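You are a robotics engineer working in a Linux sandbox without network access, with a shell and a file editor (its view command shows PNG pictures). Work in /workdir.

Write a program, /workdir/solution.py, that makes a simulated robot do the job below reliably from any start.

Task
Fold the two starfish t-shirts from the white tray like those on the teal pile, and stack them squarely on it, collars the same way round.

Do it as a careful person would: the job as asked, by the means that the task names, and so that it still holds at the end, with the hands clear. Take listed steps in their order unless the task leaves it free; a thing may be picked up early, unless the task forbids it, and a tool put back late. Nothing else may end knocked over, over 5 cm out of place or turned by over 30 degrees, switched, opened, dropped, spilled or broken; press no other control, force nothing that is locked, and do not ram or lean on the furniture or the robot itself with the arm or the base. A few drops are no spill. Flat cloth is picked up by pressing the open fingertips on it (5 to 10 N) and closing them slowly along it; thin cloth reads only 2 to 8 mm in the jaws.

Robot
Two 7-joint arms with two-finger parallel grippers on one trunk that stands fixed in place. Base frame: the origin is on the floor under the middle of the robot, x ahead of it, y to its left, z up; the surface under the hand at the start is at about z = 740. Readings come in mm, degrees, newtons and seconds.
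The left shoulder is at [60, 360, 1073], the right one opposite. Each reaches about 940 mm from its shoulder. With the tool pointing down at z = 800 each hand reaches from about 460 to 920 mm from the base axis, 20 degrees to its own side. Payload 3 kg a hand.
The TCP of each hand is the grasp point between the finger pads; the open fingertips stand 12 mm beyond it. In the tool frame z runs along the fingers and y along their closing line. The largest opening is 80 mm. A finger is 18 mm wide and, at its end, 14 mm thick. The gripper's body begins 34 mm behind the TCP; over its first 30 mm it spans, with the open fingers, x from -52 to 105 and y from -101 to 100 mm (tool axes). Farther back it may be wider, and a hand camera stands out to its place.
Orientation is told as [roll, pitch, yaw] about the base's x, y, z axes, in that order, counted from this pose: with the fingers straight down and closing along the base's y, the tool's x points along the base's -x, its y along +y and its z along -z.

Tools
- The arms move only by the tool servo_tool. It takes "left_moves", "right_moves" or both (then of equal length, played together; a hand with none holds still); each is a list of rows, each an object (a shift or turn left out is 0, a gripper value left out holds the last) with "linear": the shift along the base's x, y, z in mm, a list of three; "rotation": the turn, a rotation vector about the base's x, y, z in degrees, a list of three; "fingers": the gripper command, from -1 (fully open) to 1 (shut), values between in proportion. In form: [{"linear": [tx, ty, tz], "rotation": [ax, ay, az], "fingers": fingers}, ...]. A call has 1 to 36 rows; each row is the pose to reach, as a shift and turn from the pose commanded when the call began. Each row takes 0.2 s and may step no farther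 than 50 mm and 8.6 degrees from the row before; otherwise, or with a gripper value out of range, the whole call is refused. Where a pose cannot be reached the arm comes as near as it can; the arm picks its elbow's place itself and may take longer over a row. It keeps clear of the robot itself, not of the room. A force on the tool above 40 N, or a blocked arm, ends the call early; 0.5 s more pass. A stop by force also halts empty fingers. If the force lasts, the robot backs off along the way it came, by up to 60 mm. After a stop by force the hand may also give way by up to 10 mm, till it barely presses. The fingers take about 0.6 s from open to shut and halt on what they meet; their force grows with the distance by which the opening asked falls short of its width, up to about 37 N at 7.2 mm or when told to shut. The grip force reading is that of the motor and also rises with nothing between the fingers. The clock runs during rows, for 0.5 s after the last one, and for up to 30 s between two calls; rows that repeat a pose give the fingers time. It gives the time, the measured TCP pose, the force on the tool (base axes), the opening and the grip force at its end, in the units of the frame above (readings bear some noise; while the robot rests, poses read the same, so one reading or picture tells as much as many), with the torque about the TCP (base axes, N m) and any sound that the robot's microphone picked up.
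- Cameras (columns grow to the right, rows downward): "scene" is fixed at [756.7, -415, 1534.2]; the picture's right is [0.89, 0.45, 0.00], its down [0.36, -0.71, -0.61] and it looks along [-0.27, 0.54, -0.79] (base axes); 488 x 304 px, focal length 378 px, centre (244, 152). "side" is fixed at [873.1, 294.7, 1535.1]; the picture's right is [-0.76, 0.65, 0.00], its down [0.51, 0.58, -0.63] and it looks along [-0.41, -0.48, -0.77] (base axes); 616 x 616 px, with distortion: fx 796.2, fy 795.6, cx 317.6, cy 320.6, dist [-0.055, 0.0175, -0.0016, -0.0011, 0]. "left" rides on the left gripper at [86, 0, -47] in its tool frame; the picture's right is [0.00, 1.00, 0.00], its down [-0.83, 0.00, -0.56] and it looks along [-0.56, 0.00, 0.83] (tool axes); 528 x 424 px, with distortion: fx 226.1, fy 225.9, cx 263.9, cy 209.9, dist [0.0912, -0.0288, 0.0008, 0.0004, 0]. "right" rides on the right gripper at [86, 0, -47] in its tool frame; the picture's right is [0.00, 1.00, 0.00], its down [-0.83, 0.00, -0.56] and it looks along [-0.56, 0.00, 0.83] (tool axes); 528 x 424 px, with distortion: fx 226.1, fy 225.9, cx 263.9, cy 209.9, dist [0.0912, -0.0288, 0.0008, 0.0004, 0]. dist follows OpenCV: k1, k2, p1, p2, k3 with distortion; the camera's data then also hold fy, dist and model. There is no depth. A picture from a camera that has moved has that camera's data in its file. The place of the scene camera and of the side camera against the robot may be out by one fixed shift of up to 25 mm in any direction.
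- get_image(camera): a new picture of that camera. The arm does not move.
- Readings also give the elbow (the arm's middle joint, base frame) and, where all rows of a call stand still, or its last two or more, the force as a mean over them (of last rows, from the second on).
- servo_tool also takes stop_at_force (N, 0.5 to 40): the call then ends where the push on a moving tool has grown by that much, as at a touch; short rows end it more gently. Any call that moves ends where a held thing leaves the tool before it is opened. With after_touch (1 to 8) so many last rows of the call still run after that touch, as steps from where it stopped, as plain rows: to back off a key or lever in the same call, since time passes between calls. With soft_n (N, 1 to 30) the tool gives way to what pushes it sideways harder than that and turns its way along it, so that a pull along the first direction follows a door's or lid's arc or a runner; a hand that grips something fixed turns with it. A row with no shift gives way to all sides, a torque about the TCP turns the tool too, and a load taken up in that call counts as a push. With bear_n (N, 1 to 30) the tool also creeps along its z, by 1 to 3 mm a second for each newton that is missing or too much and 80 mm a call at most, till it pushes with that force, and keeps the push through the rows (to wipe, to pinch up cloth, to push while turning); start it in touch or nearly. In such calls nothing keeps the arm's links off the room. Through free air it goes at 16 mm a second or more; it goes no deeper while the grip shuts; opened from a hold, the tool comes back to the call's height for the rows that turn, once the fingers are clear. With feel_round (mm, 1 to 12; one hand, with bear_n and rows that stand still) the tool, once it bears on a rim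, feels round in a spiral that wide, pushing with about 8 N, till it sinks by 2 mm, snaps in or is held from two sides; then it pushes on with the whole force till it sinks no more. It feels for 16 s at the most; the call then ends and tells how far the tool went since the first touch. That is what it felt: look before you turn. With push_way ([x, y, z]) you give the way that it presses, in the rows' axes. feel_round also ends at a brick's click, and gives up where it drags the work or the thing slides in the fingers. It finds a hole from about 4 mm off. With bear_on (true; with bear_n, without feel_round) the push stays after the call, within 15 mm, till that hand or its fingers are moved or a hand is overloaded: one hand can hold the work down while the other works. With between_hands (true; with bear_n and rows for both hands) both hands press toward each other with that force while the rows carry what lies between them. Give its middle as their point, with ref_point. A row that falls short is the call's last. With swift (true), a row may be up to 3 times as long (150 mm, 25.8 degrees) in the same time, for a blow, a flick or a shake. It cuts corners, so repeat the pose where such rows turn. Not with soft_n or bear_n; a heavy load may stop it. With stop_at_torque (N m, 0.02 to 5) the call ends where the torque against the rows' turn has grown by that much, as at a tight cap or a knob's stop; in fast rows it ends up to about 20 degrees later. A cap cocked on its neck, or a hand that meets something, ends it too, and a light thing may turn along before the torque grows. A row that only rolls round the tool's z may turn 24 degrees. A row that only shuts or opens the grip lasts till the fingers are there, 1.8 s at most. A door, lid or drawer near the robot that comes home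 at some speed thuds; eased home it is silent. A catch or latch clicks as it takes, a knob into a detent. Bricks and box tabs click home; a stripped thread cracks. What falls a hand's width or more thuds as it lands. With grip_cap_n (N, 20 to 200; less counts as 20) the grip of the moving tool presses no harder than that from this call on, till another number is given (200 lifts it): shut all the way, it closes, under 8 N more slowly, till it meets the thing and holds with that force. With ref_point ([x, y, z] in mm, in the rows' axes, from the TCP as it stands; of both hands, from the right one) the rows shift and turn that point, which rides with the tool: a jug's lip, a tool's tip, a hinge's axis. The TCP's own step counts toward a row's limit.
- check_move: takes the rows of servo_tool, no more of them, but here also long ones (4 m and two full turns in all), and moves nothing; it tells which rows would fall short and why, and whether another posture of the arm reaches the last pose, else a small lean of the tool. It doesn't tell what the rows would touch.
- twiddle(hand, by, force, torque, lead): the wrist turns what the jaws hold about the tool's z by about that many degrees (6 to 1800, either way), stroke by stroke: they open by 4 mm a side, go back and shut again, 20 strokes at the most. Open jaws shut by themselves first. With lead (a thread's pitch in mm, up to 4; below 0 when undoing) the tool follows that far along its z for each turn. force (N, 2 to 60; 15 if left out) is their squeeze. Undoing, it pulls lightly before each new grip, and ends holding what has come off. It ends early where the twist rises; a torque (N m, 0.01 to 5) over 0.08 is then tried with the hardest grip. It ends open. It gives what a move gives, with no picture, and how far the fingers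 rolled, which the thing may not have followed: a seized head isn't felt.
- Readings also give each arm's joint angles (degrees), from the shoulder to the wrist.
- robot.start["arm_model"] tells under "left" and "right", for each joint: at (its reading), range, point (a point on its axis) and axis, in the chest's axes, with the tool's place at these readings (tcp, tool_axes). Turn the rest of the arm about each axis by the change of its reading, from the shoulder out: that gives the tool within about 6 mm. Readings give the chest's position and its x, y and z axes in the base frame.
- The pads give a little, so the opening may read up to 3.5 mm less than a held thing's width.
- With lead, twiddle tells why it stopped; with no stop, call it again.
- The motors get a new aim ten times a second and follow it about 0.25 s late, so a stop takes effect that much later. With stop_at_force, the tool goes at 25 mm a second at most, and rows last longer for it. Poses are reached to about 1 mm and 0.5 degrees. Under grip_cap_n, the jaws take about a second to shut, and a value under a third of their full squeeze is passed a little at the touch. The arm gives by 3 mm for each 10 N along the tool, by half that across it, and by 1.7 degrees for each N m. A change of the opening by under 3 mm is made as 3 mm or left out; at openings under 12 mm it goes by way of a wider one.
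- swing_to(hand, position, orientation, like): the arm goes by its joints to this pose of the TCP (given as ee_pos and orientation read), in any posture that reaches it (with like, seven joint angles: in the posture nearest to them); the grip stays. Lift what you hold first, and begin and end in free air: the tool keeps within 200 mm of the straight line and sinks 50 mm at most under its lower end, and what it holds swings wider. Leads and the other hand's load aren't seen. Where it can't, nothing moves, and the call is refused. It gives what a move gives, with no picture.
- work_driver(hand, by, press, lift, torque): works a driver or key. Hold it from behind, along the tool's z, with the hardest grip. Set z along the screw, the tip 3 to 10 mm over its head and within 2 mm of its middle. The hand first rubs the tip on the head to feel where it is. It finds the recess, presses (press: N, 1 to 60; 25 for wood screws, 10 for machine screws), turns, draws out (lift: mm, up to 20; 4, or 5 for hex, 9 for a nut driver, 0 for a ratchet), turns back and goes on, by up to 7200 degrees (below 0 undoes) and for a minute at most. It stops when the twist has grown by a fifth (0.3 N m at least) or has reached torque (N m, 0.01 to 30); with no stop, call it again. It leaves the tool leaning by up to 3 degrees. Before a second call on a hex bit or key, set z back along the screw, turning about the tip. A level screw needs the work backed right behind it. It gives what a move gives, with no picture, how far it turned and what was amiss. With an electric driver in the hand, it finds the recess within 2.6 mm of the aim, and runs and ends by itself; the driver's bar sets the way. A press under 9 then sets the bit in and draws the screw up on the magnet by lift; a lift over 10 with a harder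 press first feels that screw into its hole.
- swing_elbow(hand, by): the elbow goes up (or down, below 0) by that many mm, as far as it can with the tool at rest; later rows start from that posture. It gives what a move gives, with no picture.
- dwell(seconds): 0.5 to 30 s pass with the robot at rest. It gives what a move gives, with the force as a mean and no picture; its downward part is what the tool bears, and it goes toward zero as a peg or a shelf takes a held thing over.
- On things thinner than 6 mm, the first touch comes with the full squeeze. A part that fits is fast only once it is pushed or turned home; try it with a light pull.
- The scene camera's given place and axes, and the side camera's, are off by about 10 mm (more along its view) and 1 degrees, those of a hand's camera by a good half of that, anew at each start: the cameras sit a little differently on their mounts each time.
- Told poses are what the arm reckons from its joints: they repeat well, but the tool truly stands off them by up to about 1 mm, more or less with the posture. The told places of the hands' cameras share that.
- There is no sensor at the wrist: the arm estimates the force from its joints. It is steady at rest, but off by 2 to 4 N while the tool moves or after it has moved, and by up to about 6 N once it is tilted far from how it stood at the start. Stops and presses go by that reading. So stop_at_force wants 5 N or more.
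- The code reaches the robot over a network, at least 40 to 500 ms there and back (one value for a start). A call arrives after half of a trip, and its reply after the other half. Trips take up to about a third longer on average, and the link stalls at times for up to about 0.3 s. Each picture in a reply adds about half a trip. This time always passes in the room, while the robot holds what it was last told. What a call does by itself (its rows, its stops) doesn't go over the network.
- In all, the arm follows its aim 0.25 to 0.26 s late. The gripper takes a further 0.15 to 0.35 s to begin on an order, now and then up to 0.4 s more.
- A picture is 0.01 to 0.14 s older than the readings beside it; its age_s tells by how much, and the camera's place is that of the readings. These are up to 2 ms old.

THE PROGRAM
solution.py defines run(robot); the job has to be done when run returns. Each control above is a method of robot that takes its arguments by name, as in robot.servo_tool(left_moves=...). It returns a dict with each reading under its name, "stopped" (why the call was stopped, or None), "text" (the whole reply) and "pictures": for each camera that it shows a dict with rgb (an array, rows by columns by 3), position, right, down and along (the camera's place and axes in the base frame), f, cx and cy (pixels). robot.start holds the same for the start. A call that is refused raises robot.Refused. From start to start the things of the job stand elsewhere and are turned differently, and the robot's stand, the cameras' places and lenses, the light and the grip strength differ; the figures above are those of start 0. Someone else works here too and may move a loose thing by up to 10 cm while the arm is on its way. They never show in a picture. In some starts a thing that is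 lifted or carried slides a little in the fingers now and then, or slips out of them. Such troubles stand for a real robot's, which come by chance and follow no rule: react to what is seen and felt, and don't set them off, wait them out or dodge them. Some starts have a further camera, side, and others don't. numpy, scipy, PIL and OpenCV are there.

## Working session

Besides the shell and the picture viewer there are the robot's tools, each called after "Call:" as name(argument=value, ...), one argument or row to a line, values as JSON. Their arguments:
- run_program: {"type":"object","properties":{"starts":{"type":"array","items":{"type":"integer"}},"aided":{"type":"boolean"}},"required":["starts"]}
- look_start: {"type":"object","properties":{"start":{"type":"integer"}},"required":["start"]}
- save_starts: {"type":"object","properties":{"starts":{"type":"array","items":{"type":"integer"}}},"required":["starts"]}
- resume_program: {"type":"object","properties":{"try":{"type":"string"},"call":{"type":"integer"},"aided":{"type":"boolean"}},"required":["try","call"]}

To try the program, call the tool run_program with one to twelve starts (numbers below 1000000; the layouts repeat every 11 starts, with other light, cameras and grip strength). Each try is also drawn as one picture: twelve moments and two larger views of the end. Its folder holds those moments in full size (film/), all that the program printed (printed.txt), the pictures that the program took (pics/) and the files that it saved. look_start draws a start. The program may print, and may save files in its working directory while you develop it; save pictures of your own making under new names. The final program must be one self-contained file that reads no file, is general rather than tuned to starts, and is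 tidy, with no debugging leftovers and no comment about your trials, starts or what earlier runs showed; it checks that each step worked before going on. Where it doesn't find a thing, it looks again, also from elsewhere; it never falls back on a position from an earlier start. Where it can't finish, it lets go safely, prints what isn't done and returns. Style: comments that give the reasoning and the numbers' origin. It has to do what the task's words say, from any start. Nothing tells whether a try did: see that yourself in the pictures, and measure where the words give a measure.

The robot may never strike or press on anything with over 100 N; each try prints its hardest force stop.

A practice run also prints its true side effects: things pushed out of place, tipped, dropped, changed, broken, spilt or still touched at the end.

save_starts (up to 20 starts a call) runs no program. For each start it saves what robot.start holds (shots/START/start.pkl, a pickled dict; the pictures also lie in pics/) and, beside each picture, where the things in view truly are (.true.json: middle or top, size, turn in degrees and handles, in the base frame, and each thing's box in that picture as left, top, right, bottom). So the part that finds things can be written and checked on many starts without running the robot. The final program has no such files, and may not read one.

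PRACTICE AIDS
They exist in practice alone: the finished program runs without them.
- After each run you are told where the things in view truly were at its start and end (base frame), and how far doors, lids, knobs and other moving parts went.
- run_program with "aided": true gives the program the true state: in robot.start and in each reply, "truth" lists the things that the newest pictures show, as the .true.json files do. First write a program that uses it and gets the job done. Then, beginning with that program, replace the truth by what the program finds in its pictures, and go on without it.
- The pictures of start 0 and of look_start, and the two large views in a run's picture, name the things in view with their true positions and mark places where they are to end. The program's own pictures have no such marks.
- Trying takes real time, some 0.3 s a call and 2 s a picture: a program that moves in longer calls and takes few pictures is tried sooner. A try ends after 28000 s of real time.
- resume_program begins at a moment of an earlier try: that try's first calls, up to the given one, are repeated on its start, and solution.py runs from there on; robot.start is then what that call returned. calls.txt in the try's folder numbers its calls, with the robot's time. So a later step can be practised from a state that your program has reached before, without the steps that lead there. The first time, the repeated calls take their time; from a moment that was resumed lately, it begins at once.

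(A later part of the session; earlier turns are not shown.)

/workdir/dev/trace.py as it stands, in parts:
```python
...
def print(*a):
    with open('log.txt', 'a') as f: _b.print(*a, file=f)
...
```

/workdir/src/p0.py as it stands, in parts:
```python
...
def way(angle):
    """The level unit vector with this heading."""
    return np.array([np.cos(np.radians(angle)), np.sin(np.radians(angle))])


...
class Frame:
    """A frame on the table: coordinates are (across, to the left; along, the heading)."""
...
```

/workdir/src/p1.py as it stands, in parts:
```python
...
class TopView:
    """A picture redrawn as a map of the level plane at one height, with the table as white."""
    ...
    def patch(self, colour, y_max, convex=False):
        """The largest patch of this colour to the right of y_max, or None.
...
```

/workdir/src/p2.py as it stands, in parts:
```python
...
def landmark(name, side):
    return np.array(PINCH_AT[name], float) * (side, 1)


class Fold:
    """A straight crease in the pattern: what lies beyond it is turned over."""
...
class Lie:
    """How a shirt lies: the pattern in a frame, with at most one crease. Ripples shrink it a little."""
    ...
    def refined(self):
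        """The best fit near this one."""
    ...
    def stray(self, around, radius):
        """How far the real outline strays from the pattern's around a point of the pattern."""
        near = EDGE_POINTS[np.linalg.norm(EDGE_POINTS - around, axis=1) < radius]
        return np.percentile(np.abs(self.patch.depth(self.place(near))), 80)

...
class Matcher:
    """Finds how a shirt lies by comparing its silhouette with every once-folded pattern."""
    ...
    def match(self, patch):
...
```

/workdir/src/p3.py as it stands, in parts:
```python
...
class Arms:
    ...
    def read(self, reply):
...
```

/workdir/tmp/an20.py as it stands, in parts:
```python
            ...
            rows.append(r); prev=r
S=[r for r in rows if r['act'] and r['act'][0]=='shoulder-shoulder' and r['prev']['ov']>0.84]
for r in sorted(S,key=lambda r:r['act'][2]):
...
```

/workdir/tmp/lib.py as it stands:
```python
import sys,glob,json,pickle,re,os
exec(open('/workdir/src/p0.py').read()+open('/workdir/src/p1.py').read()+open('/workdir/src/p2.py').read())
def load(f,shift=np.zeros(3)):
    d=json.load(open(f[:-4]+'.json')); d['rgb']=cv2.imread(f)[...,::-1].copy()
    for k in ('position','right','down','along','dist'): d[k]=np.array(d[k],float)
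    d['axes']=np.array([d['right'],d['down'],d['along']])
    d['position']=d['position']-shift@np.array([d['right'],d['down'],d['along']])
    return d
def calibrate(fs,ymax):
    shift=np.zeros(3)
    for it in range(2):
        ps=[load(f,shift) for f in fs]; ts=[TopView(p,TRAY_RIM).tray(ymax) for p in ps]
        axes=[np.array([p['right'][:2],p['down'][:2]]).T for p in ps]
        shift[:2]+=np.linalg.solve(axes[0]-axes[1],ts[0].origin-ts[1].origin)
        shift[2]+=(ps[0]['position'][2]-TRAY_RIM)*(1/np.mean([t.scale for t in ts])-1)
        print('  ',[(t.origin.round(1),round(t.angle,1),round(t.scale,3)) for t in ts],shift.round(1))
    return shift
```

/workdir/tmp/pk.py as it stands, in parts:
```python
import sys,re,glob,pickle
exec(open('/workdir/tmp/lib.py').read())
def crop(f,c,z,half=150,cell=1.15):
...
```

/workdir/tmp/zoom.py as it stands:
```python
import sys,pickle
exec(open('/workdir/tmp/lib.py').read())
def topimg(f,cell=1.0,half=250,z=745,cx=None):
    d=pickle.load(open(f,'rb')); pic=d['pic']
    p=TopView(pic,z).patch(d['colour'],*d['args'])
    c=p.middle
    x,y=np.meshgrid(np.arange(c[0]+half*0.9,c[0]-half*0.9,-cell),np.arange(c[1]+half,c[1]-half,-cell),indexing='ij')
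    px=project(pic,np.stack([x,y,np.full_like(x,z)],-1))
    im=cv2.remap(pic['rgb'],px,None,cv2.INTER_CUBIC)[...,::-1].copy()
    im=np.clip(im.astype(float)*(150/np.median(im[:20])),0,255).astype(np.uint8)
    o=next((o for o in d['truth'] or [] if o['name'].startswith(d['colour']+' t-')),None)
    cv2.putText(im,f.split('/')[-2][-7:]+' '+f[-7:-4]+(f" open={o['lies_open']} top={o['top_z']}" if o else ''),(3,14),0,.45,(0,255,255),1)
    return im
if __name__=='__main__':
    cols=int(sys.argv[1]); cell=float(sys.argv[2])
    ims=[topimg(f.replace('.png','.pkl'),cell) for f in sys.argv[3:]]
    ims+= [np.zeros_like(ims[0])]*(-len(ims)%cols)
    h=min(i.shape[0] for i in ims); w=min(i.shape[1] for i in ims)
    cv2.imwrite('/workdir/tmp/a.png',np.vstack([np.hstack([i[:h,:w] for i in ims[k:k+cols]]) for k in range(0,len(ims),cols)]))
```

```bash
cd /workdir; r=runs/023_start; python3 tmp/zoom.py 6 1.5 ${r}38/v0{17,19,20,29,31,33}.png ${r}39/v0{14,15,17,18}.png ${r}44/v0{30,32,39,43,45,47}.png ${r}45/v0{08,10,11,13,14,33,34,36}.png; for s in "38 17 19 20 29 31 33" "39 14 15 17 18" "44 30 32 39 43 45 47" "45 8 10 11 13 14 33 34 36"; do set -- $s; st=$1; shift; for v in "$@"; do echo -n "$st $v: "; grep -A2 "VIEW $v " runs/023_start$st/log.txt | grep -E "LIE|FLAT" | sed -E 's/ at \[[^]]*\]//; s/  LIE //; s/up=False//' | tr '\n' ' '; echo; done; done
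```

```text
38 17: ov=0.944 s=0.99  ang=2 fold=0,400 {'shoulder': (2, 2), 'hem': (2, 2), 'sleeve': (0, 2)}   FLAT False ov=0.944 s=0.991 ang=2 [2, 3, 39, 9, 3, 14] [9, 8] 
38 19: ov=0.936 s=0.98  ang=1 fold=93,146 {'shoulder': (2, 2), 'hem': (2, 2), 'sleeve': (0, 0)}   FLAT False ov=0.915 s=0.983 ang=1 [3, 4, 36, 14, 1, 25] [16, 30] 
38 20: ov=0.965 s=0.98  ang=4 fold=103,146 {'shoulder': (2, 0), 'hem': (2, 2), 'sleeve': (2, 2)}   FLAT False ov=0.933 s=0.973 ang=3 [2, 4, 3, 20, 3, 8] [7, 36] 
38 29: ov=0.972 s=0.98  ang=0 fold=98,144 {'shoulder': (2, 0), 'hem': (2, 2), 'sleeve': (2, 2)}   FLAT False ov=0.942 s=0.976 ang=0 [4, 1, 5, 16, 6, 5] [18, 32] 
38 31: ov=0.979 s=0.98  ang=-1 fold=103,153 {'shoulder': (2, 1), 'hem': (2, 2), 'sleeve': (2, 2)}   FLAT False ov=0.959 s=0.982 ang=-1 [5, 3, 6, 15, 4, 5] [4, 29] 
38 33: ov=0.977 s=0.98  ang=1 fold=101,150 {'shoulder': (2, 0), 'hem': (2, 2), 'sleeve': (2, 2)}   FLAT False ov=0.957 s=0.980 ang=1 [5, 4, 6, 15, 4, 6] [7, 30] 
39 14: ov=0.971 s=0.98  ang=0 fold=0,400 {'shoulder': (2, 2), 'hem': (2, 2), 'sleeve': (2, 2)}   FLAT False ov=0.971 s=0.985 ang=0 [3, 4, 8, 5, 2, 9] [1, 16] 
39 15: ov=0.961 s=0.98  ang=0 fold=0,400 {'shoulder': (2, 2), 'hem': (2, 2), 'sleeve': (2, 2)}   FLAT False ov=0.962 s=0.982 ang=-0 [6, 4, 9, 9, 1, 7] [2, 25] 
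39 17: ov=0.975 s=0.99  ang=-0 fold=0,400 {'shoulder': (2, 2), 'hem': (2, 2), 'sleeve': (2, 2)}   FLAT False ov=0.976 s=0.988 ang=-1 [3, 4, 3, 6, 3, 8] [3, 15] 
39 18: ov=0.972 s=0.99  ang=0 fold=0,400 {'shoulder': (2, 2), 'hem': (2, 2), 'sleeve': (2, 2)}   FLAT False ov=0.973 s=0.989 ang=0 [5, 4, 2, 11, 3, 5] [2, 21] 
44 30: ov=0.972 s=0.98  ang=1 fold=99,143 {'shoulder': (2, 0), 'hem': (2, 2), 'sleeve': (2, 2)}   FLAT False ov=0.943 s=0.977 ang=1 [2, 6, 6, 18, 2, 2] [10, 36] 
44 32: ov=0.979 s=0.98  ang=0 fold=104,152 {'shoulder': (2, 0), 'hem': (2, 2), 'sleeve': (2, 2)}   FLAT False ov=0.958 s=0.973 ang=-1 [3, 3, 3, 11, 3, 3] [3, 26] 
44 39: ov=0.956 s=0.98  ang=2 fold=0,400 {'shoulder': (2, 2), 'hem': (2, 2), 'sleeve': (2, 2)}   FLAT False ov=0.956 s=0.978 ang=2 [5, 8, 4, 11, 3, 13] [3, 21] 
44 43: ov=0.956 s=0.97  ang=0 fold=0,400 {'shoulder': (2, 2), 'hem': (2, 2), 'sleeve': (2, 2)}   FLAT False ov=0.956 s=0.972 ang=0 [4, 4, 5, 7, 4, 10] [2, 22] 
44 45: ov=0.968 s=0.98  ang=2 fold=103,147 {'shoulder': (2, 0), 'hem': (2, 2), 'sleeve': (2, 2)}   FLAT False ov=0.939 s=0.983 ang=2 [2, 4, 12, 22, 4, 13] [6, 37] 
44 47: ov=0.968 s=0.98  ang=3 fold=103,149 {'shoulder': (2, 0), 'hem': (2, 2), 'sleeve': (2, 2)}   FLAT False ov=0.941 s=0.976 ang=3 [3, 3, 13, 18, 5, 8] [7, 32] 
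45 8: ov=0.971 s=0.97  ang=1 fold=96,146 {'shoulder': (2, 0), 'hem': (2, 2), 'sleeve': (2, 2)}   FLAT False ov=0.946 s=0.972 ang=1 [12, 9, 11, 9, 5, 3] [17, 30] 
45 10: ov=0.955 s=0.98  ang=-1 fold=0,400 {'shoulder': (2, 2), 'hem': (2, 2), 'sleeve': (2, 2)}   FLAT False ov=0.957 s=0.982 ang=-1 [4, 4, 5, 11, 4, 9] [4, 27] 
45 11: ov=0.977 s=0.99  ang=-0 fold=103,154 {'shoulder': (2, 1), 'hem': (2, 2), 'sleeve': (2, 2)}   FLAT False ov=0.959 s=0.987 ang=-0 [6, 5, 5, 13, 2, 2] [2, 28] 
45 13: ov=0.963 s=0.99  ang=-2 fold=0,400 {'shoulder': (2, 2), 'hem': (2, 2), 'sleeve': (2, 2)}   FLAT False ov=0.963 s=0.986 ang=-2 [3, 3, 11, 8, 3, 7] [4, 28] 
45 14: ov=0.958 s=0.98  ang=1 fold=0,400 {'shoulder': (2, 2), 'hem': (2, 2), 'sleeve': (2, 2)}   FLAT False ov=0.959 s=0.979 ang=1 [5, 5, 7, 10, 3, 7] [9, 27] 
45 33: ov=0.967 s=0.97  ang=2 fold=0,400 {'shoulder': (2, 2), 'hem': (2, 2), 'sleeve': (2, 2)}   FLAT False ov=0.967 s=0.968 ang=2 [7, 3, 6, 6, 3, 6] [3, 19] 
45 34: ov=0.969 s=0.97  ang=-0 fold=102,152 {'shoulder': (2, 1), 'hem': (2, 2), 'sleeve': (2, 2)}   FLAT False ov=0.947 s=0.966 ang=-0 [11, 5, 7, 12, 2, 10] [8, 29] 
45 36: ov=0.975 s=0.97  ang=1 fold=102,154 {'shoulder': (2, 1), 'hem': (2, 2), 'sleeve': (2, 2)}   FLAT False ov=0.957 s=0.967 ang=1 [3, 4, 9, 11, 2, 5] [3, 26] 
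```

View /workdir/tmp/a.png

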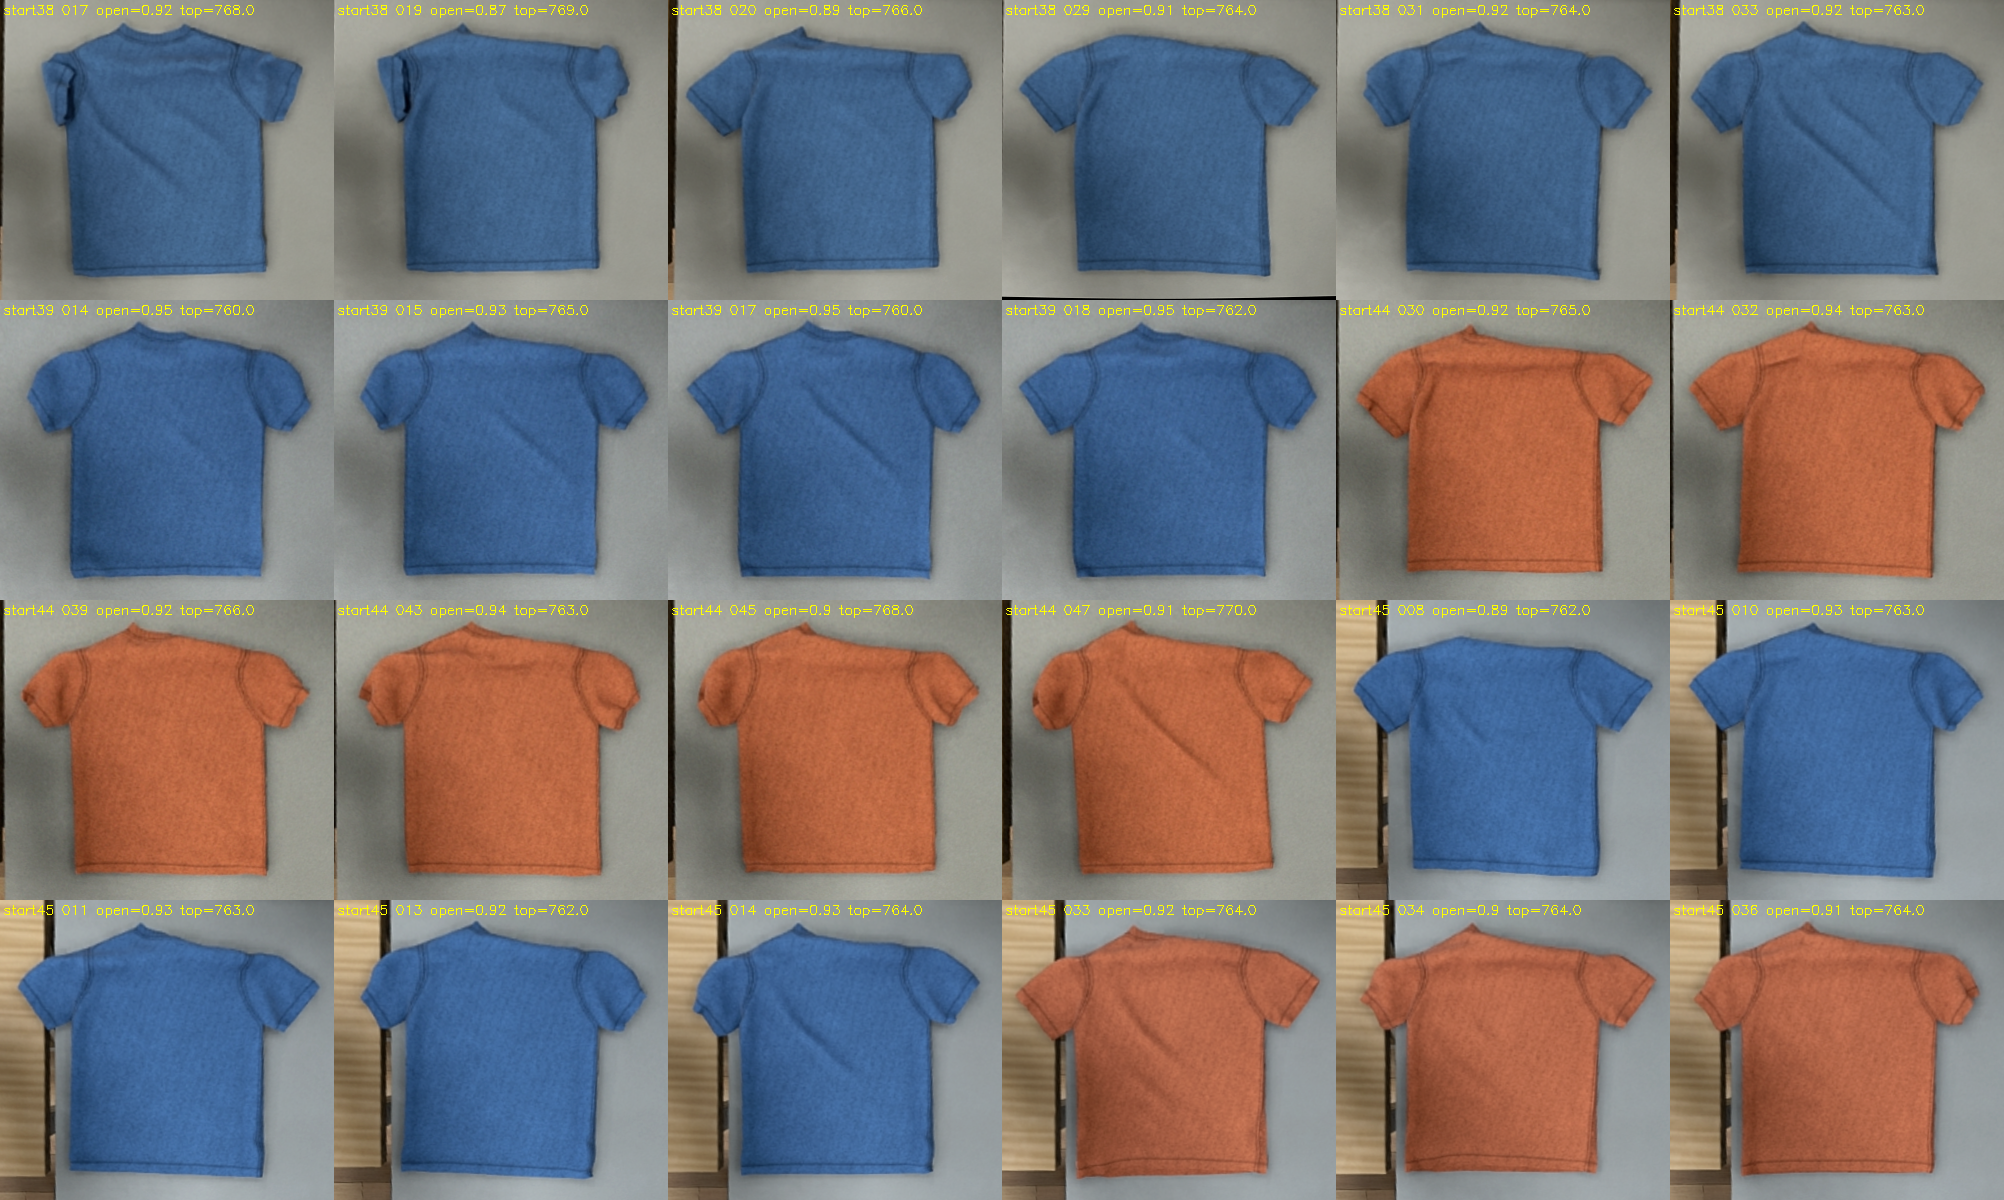

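```bash
cd /workdir; cat dev/w3.py; sed -n '/^class Lay/,/^class Job/p' runs/020_start30/solution.py; grep -h -E "VAR|READY|FLAT" runs/020_start3[0-1]/log.txt | head -40
```

```text
REAL = 4500
_rng = np.random.default_rng(START)
class _V: profile = 'straight'; relax = 15; lean = 0
def _descent(self, span):
    L = np.linalg.norm(self.end - self.start)
    pts = {'straight': [(0.5, TABLE + 25 + (self.top - TABLE - 25)/2), (1, TABLE + 25)],
           'concave': [(0.12, TABLE + 25 + .84*self.depth), (0.5, TABLE + 25 + .33*self.depth), (0.85, TABLE + 25 + .07*self.depth), (1, TABLE + 25)],
           'convex': [(0.5, TABLE + 25 + .65*self.depth), (1 - 30/L, TABLE + 95), (1, TABLE + 25)]}[_V.profile]
    out = []
    for t, z in pts:
        st = spanning(self.start + t*(self.end - self.start), span - (6 + (_V.relax - 6)*t*t), z, self.line)
        out.append({h: p + (0, 0, 0, 0, *(_V.lean*t*self.course)) for h, p in st.items()})
    return out
Lay.descent = _descent
def _do(self):
    self.persist(3, self.survey)
    self.persist(3, self.slide_tray, True)
    colour = 'orange' if START % 3 == 0 else 'blue'
    spot = np.array([800, self.edge - 450 if colour == 'orange' else self.edge - 130]); last = None; best = 0; stale = 0
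    while True:
        try:
            patch, spot = self.find(colour, spot, TABLE + 5), self.work
            lie = self.matcher.match(patch)
            flat = Lie(patch, lie.frame, Fold()).refined()
            strays = [round(float(flat.stray(landmark(n, s), 60))) for s in (1, -1) for n in PINCH_AT]
            print('RESULT', last, f'view={_D.n} area={patch.area/1000:.0f} ov={flat.overlap:.3f} s={flat.frame.scale:.3f} off={(flat.frame.world(CENTRE) - self.work).round()} ang={flat.frame.angle:.0f} up={lie.print_up()}', strays)
            _V.profile, _V.relax, _V.lean = str(_rng.choice(['straight', 'concave', 'convex'])), int(_rng.choice([6, 24])), int(_rng.choice([0, 18]))
            near = flat.overlap > 0.89 and abs(flat.frame.angle) < 25 and not flat.print_up()
            across = int(_rng.choice([118, 135, 150])) if near else 122
            PINCH_AT['shoulder'] = (across, 373 - (across - 58)*34/97 - 16)
            hangs = self.ways_to_hang(lie)
            if near and last and last[0] != 'pull' and max(strays[2], strays[5]) > 11 and _rng.random() < 0.7:
                last = ('pull',); self.draw_sleeves_out(flat); continue
            if near and _rng.random() < 0.25: hangs = [h for h in hangs if h[0][0] == 'hem'] + hangs
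            stale = 0 if patch.area > 1.05*best or near else stale + 1
            best = max(best, patch.area)
            done = False
            if lie.overlap > 0.86 and stale < 3:
                for h in hangs:
                    last = (h[0][0] + '-' + h[1][0], 'near' if near else 'far', across, _V.profile, _V.relax, _V.lean)
                    print('TRY', h[:2])
                    if self.hang_and_lay(lie, [h]): done = True; break
            if not done:
                last = ('shake', _V.profile, _V.relax, _V.lean); best = stale = 0
                self.shake_out(colour, patch)
        except Setback as e:
            print('Setback:', e); self.let_go(); last = ('setback',)
Job.do = _do
class Lay:
    """A shirt is lifted by two points till it hangs free, pulled straight, and trailed onto the table.

    It hangs so deep and is to lie about the middle. The hands stand on the line, and end at
    the far side (toward 1) or at the near side (-1).
    """

    def __init__(self, middle, depth, toward, line=90):
        self.depth, self.top, self.line = depth, TABLE + depth + 22, line
        self.course = toward * way(line - 90)
        self.start, self.end = middle - (depth / 2 + 70) * self.course, middle + (depth / 2 - 5) * self.course

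    def rise(self, left, right, splay=0):
        """High up, the arms cross unless the hands stand side by side, so they turn while still low."""
        middle, line = (left + right) / 2, line_of(left, right)
        return [spanning(middle[:2] + t ** 1.5 * (self.start - middle[:2]), distance(left, right),
                         middle[2] + t * (self.top - middle[2]), line + min(t / 0.55, 1) * (self.line - line),
                         splay * min(2 - 2 * t, 1))
                for t in (0, 0.1, 0.25, 0.4, 0.55, 0.75, 1)]

    def descent(self, span):
        """Along faster than down, so that the low edge always trails and can't tuck under."""
        return [spanning(self.end, span - 15, TABLE + 25, self.line)]


class Job:
```

```bash
cd /workdir; cat > tmp/neck.py <<'E'
import sys,re,glob,pickle,ast
exec(open('/workdir/tmp/lib.py').read())
M=Matcher(); rows=[]
for lf in sorted(glob.glob('runs/020_*/log.txt')):
    for l in open(lf):
        m=re.match(r"RESULT (\(.*?\)) view=(\d+) .* ov=([\d.]+).* ang=(\S+) up=(\w+)",l)
        if not m: continue
        var=eval(m[1].replace('np.str_',''))
        if var[0]!='shoulder-shoulder' or m[5]=='True' or float(m[3])<.88: continue
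        d=pickle.load(open(lf[:-7]+f'v{int(m[2]):03d}.pkl','rb'))
        p=TopView(d['pic'],745).patch(d['colour'],*d['args'])
        f=Lie(p,Frame(p.middle-0.98*way(float(m[4]))*200,float(m[4]),.98),Fold()).refined()
        rows.append((var[1:],[round(float(f.stray((50*s,375),25))) for s in (1,-1)],[round(float(f.stray(landmark('sleeve',s),60))) for s in (1,-1)],round(f.overlap,3),lf.split('/')[1][-2:],m[2]))
for r in sorted(rows,key=lambda r:(r[0][2],r[0][1])): print(*r)
E
python3 tmp/neck.py
```

```text
('near', 118, 'concave', 24, 0) [3, 5] [24, 11] 0.959 32 20
('near', 118, 'concave', 24, 0) [9, 10] [20, 20] 0.95 36 18
('far', 122, 'concave', 24, 18) [5, 25] [4, 11] 0.957 27 14
('far', 122, 'concave', 6, 0) [31, 36] [9, 12] 0.898 29 14
('far', 122, 'concave', 6, 0) [12, 3] [29, 17] 0.933 30 6
('far', 122, 'concave', 24, 0) [3, 27] [3, 2] 0.968 32 22
('far', 122, 'concave', 6, 0) [3, 4] [6, 3] 0.979 33 8
('far', 122, 'concave', 24, 0) [3, 28] [16, 4] 0.95 35 11
('near', 135, 'concave', 6, 18) [4, 3] [10, 8] 0.968 31 14
('near', 135, 'concave', 6, 0) [5, 7] [5, 19] 0.962 31 20
('near', 135, 'concave', 24, 18) [4, 2] [9, 7] 0.97 32 18
('near', 150, 'concave', 24, 0) [4, 12] [11, 7] 0.946 30 7
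('near', 150, 'concave', 24, 18) [6, 6] [5, 2] 0.95 33 18
('near', 150, 'concave', 6, 18) [7, 3] [5, 4] 0.963 35 15
('near', 150, 'concave', 6, 0) [6, 4] [5, 21] 0.947 36 13
('near', 118, 'convex', 24, 0) [3, 1] [25, 25] 0.951 30 18
('far', 122, 'convex', 6, 18) [33, 26] [16, 18] 0.897 27 9
('far', 122, 'convex', 24, 18) [40, 43] [23, 6] 0.89 28 6
('far', 122, 'convex', 24, 18) [6, 5] [28, 6] 0.961 31 16
('far', 122, 'convex', 6, 18) [4, 2] [4, 1] 0.984 36 8
('near', 135, 'convex', 24, 18) [7, 1] [16, 22] 0.953 28 9
('near', 135, 'convex', 6, 0) [9, 9] [15, 10] 0.95 29 18
('near', 135, 'convex', 24, 0) [9, 5] [13, 5] 0.962 29 19
('near', 135, 'convex', 6, 0) [5, 18] [3, 4] 0.969 31 11
('near', 150, 'convex', 6, 18) [1, 12] [3, 9] 0.963 28 20
('near', 150, 'convex', 24, 18) [3, 3] [4, 11] 0.971 32 19
('near', 150, 'convex', 6, 0) [6, 14] [25, 22] 0.934 36 17
('far', 122, 'straight', 24, 18) [40, 32] [6, 33] 0.887 31 6
('far', 122, 'straight', 24, 18) [8, 5] [8, 28] 0.941 33 15
('far', 122, 'straight', 6, 18) [5, 5] [7, 4] 0.968 33 17
('near', 135, 'straight', 6, 18) [7, 6] [6, 7] 0.957 29 23
('near', 135, 'straight', 6, 0) [2, 7] [4, 12] 0.971 30 9
('near', 135, 'straight', 24, 18) [3, 4] [13, 5] 0.968 31 9
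('near', 135, 'straight', 6, 0) [6, 31] [3, 3] 0.953 31 12
('near', 135, 'straight', 24, 0) [2, 6] [2, 11] 0.968 32 11
('near', 135, 'straight', 24, 18) [1, 1] [22, 8] 0.95 33 13
('near', 135, 'straight', 6, 0) [9, 11] [6, 5] 0.947 33 19
('near', 135, 'straight', 24, 0) [3, 3] [10, 2] 0.976 35 18
('near', 150, 'straight', 6, 18) [7, 3] [9, 4] 0.971 35 17
```

```bash
cd /workdir; for s in 38 39 49 40 44 46 48 41 43 47; do echo "=== $s"; grep -B4 "^Setback" runs/023_start$s/log.txt | grep -v -E "^  (T|VIEW|PACKET|CAN|LIE|BODY)" | cut -c1-260 | sed -E 's/real=[0-9]+ //' | grep -B4 -E "empty|stopped" | head -24; done
```

```text
=== 38
 37 spread/shake_out             n= 7 t= 55.5 dt=3.0 |l [520, -235, 835] F=[2, -1, 0] g=29.9 |r [520, -541, 1020] F=[1, 1, -1] g=79.9
 38 _pi/pinch                    n= 2 t= 57.3 dt=1.8 |l [520, -236, 764] F=[1, -1, 1] g=29.9
 39 _pi/pinch                    n= 7 t= 64.1 dt=6.8 |l [521, -238, 760] F=[1, -2, 7] g=1.0
 40 spread/shake_out             n=26 t= 70.0 dt=5.9 |l [508, 2, 986] F=[1, -1, 0] g=0.7
Setback: the left hand is empty
--
 51 spread/shake_out             n= 7 t= 85.8 dt=3.6 |l [518, -222, 836] F=[3, 0, 1] g=29.6 |r [520, -540, 1020] F=[1, 0, 0] g=79.9
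 52 _pi/pinch                    n= 2 t= 87.1 dt=1.3 |l [518, -222, 764] F=[1, 0, 1] g=29.6
 53 _pi/pinch                    n= 7 t= 94.0 dt=6.9 |l [519, -224, 759] F=[0, -2, 7] g=0.0
Setback: the left hand is empty
=== 39
 37 spread/shake_out             n= 7 t= 65.8 dt=3.1 |l [494, -162, 835] F=[0, -1, 0] g=30.3 |r [520, -461, 1019] F=[-1, -2, -2] g=80.1
 38 _pi/pinch                    n= 2 t= 67.1 dt=1.3 |l [494, -162, 765] F=[1, -1, 1] g=30.3
 39 _pi/pinch                    n= 7 t= 74.1 dt=7.0 |l [495, -163, 757] F=[-1, 0, 7] g=0.0
Setback: the left hand is empty
--
163 spread/shake_out             n=20 t=385.9 dt=5.7 |l [303, 93, 1057] F=[-1, -1, 0] g=2.7 |r [302, -273, 1055] F=[1, 0, 1] g=2.7
  LAY depth 295 line 90
164 _h/stretch_and_lay           n=17 t=389.6 dt=3.7 |l [302, 151, 1057] F=[-1, -2, 0] g=2.7 |r [303, -331, 1057] F=[0, -2, -1] g=0.0
     >> ['stopped in row 15 (right hand): the held thing left the tool; the commanded pose is now the measured one']
Setback: stopped in row 15 (right hand): the held thing left the tool; the commanded pose is now the measured one
=== 49
 37 spread/shake_out             n= 7 t= 59.9 dt=3.4 |l [515, -227, 835] F=[1, -1, 2] g=30.4 |r [521, -536, 1020] F=[1, 0, 0] g=80.0
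 38 _pi/pinch                    n= 2 t= 61.2 dt=1.3 |l [515, -231, 765] F=[1, 1, -1] g=30.4
 39 _pi/pinch                    n= 7 t= 64.9 dt=3.7 |l [515, -232, 759] F=[1, 0, 7] g=0.0
Setback: the left hand is empty
=== 40
210 fold_over/pinch_and_follow   n= 5 t=501.3 dt=3.8 |l [689, -143, 837] F=[-2, -1, -1] g=37.8 |r [693, -270, 835] F=[0, 0, 0] g=38.6
211 _pi/pinch                    n= 2 t=503.3 dt=2.0 |l [690, -142, 766] F=[0, -1, -1] g=37.8 |r [692, -270, 768] F=[0, -1, 1] g=38.6
212 _pi/pinch                    n= 7 t=506.9 dt=3.6 |l [691, -146, 758] F=[-1, -1, 7] g=3.4 |r [692, -268, 758] F=[0, -2, 6] g=0.0
Setback: the right hand is empty
--
222 hang_and_lay/pinch_and_follow n=12 t=524.8 dt=5.7 |l [688, -160, 836] F=[0, -2, 0] g=30.2 |r [360, -144, 836] F=[1, -1, 1] g=29.9
223 _pi/pinch                    n= 2 t=526.7 dt=1.9 |l [688, -161, 765] F=[0, -1, -1] g=30.2 |r [363, -144, 760] F=[1, 0, 0] g=29.9
224 _pi/pinch                    n= 5 t=533.3 dt=6.6 |l [691, -162, 759] F=[-2, 0, 7] g=0.6 |r [363, -144, 757] F=[0, -1, 7] g=3.4
Setback: the left hand is empty
--
234 hang_and_lay/pinch_and_follow n=12 t=551.6 dt=6.3 |l [695, -155, 835] F=[1, 0, -1] g=29.6 |r [359, -146, 834] F=[0, -1, 0] g=30.1
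235 _pi/pinch                    n= 2 t=553.1 dt=1.5 |l [696, -154, 768] F=[0, 0, 1] g=29.6 |r [361, -146, 760] F=[-1, 0, 1] g=30.1
236 _pi/pinch                    n= 5 t=555.5 dt=2.4 |l [698, -154, 758] F=[-2, 0, 6] g=0.0 |r [361, -146, 757] F=[0, 0, 6] g=3.4
Setback: the left hand is empty
=== 44
137 spread/shake_out             n= 3 t=302.7 dt=2.1 |r [486, -314, 836] F=[0, -1, 1] g=30.1
138 _pi/pinch                    n= 2 t=303.9 dt=1.2 |r [486, -311, 764] F=[-1, 0, 0] g=30.2
139 _pi/pinch                    n= 7 t=310.8 dt=6.9 |r [487, -311, 757] F=[1, 0, 7] g=1.3
140 spread/shake_out             n=16 t=315.5 dt=4.7 |l [303, 21, 1057] F=[-1, 0, 0] g=2.2 |r [303, -364, 1055] F=[-1, -1, 0] g=0.0
Setback: the right hand is empty
=== 46
271 spread/shake_out             n=19 t=614.0 dt=4.5 |l [302, -17, 1057] F=[0, 0, -2] g=2.5 |r [302, -363, 1052] F=[-2, 1, 0] g=3.1
  LAY depth 295 line 90
272 _h/stretch_and_lay           n=20 t=617.2 dt=3.2 |l [303, 25, 1057] F=[1, -1, -1] g=0.9 |r [302, -406, 1056] F=[-3, 1, -1] g=3.1
273 _h/stretch_and_lay           n=11 t=621.0 dt=3.8 |l [662, 17, 765] F=[0, -1, -2] g=0.0 |r [664, -397, 766] F=[-2, 1, -1] g=3.1
Setback: the left hand is empty
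--
292 _pi/pinch                    n= 7 t=660.2 dt=7.0 |r [522, -191, 756] F=[-1, 1, 7] g=4.0
293 spread/shake_out             n=20 t=664.9 dt=4.7 |l [303, -47, 1056] F=[1, -2, -3] g=3.4 |r [302, -334, 1054] F=[-1, 2, -2] g=3.7
  LAY depth 295 line 90
294 _h/stretch_and_lay           n=27 t=669.9 dt=5.0 |l [302, 31, 1058] F=[-1, 0, -2] g=3.1 |r [302, -412, 1057] F=[0, -1, -1] g=0.3
Setback: the right hand is empty
--
315 spread/shake_out             n=18 t=720.9 dt=5.1 |l [303, -3, 1056] F=[0, -2, -1] g=2.5 |r [302, -377, 1055] F=[-1, 1, -1] g=3.4
  LAY depth 295 line 90
316 _h/stretch_and_lay           n=16 t=724.4 dt=3.5 |l [303, 53, 1057] F=[-1, -3, -1] g=0.0 |r [303, -433, 1056] F=[-2, 1, 0] g=3.4
     >> ['stopped in row 15 (left hand): the held thing left the tool; the commanded pose is now the measured one']
Setback: stopped in row 15 (left hand): the held thing left the tool; the commanded pose is now the measured one
=== 48
263 spread/shake_out             n= 4 t=598.7 dt=2.2 |r [544, -152, 834] F=[1, 0, 0] g=30.4
264 _pi/pinch                    n= 2 t=599.7 dt=1.0 |r [544, -152, 766] F=[2, 0, 1] g=30.4
265 _pi/pinch                    n= 7 t=602.8 dt=3.1 |r [544, -151, 759] F=[-1, -1, 7] g=0.0
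Setback: the right hand is empty
--
406 spread/shake_out             n=20 t=945.2 dt=5.5 |l [303, 82, 1057] F=[1, 0, 0] g=3.8 |r [301, -262, 1054] F=[2, -1, 2] g=4.2
  LAY depth 295 line 90
407 _h/stretch_and_lay           n=20 t=948.8 dt=3.6 |l [302, 144, 1057] F=[1, -1, 0] g=3.4 |r [303, -324, 1056] F=[-1, -1, 0] g=0.0
     >> ['stopped in row 17 (right hand): the held thing left the tool; the commanded pose is now the measured one']
Setback: stopped in row 17 (right hand): the held thing left the tool; the commanded pose is now the measured one
=== 41
170 spread/shake_out             n=19 t=355.2 dt=5.1 |l [304, -7, 1057] F=[-1, 1, -2] g=2.6 |r [302, -370, 1055] F=[0, 1, 0] g=3.4
  LAY depth 295 line 90
171 _h/stretch_and_lay           n=18 t=358.3 dt=3.1 |l [302, 44, 1057] F=[-2, 0, -1] g=0.0 |r [302, -419, 1056] F=[0, 1, 2] g=3.4
     >> ['stopped in row 14 (left hand): the held thing left the tool; the commanded pose is now the measured one']
Setback: stopped in row 14 (left hand): the held thing left the tool; the commanded pose is now the measured one
=== 43
104 _pi/pinch                    n= 2 t=211.2 dt=1.2 |l [688, -121, 768] F=[0, -1, 0] g=37.4 |r [692, -250, 767] F=[0, -1, 1] g=38.1
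105 _pi/pinch                    n= 7 t=213.6 dt=2.4 |l [689, -125, 758] F=[-1, 0, 8] g=4.2 |r [693, -245, 758] F=[0, -1, 5] g=1.4
106 fold_over/pinch_and_follow   n=12 t=215.1 dt=1.5 |l [642, -119, 819] F=[1, -1, 1] g=4.2 |r [645, -249, 822] F=[1, -1, -2] g=0.0
     >> ['stopped in row 4 (right hand): the held thing left the tool; the commanded pose is now the measured one']
Setback: stopped in row 4 (right hand): the held thing left the tool; the commanded pose is now the measured one
=== 47
--
311 fold_over/pinch_and_follow   n= 5 t=665.8 dt=2.7 |l [356, -342, 834] F=[-1, -1, 0] g=30.4 |r [624, -408, 835] F=[0, 0, -1] g=29.7
312 _pi/pinch                    n= 2 t=667.0 dt=1.2 |l [356, -344, 761] F=[0, 0, 0] g=30.4 |r [624, -408, 762] F=[-1, -2, -1] g=29.7
313 _pi/pinch                    n= 5 t=673.4 dt=6.4 |l [357, -344, 755] F=[2, 1, 7] g=3.6 |r [624, -408, 755] F=[-2, 0, 7] g=0.1
Setback: the right hand is empty
```

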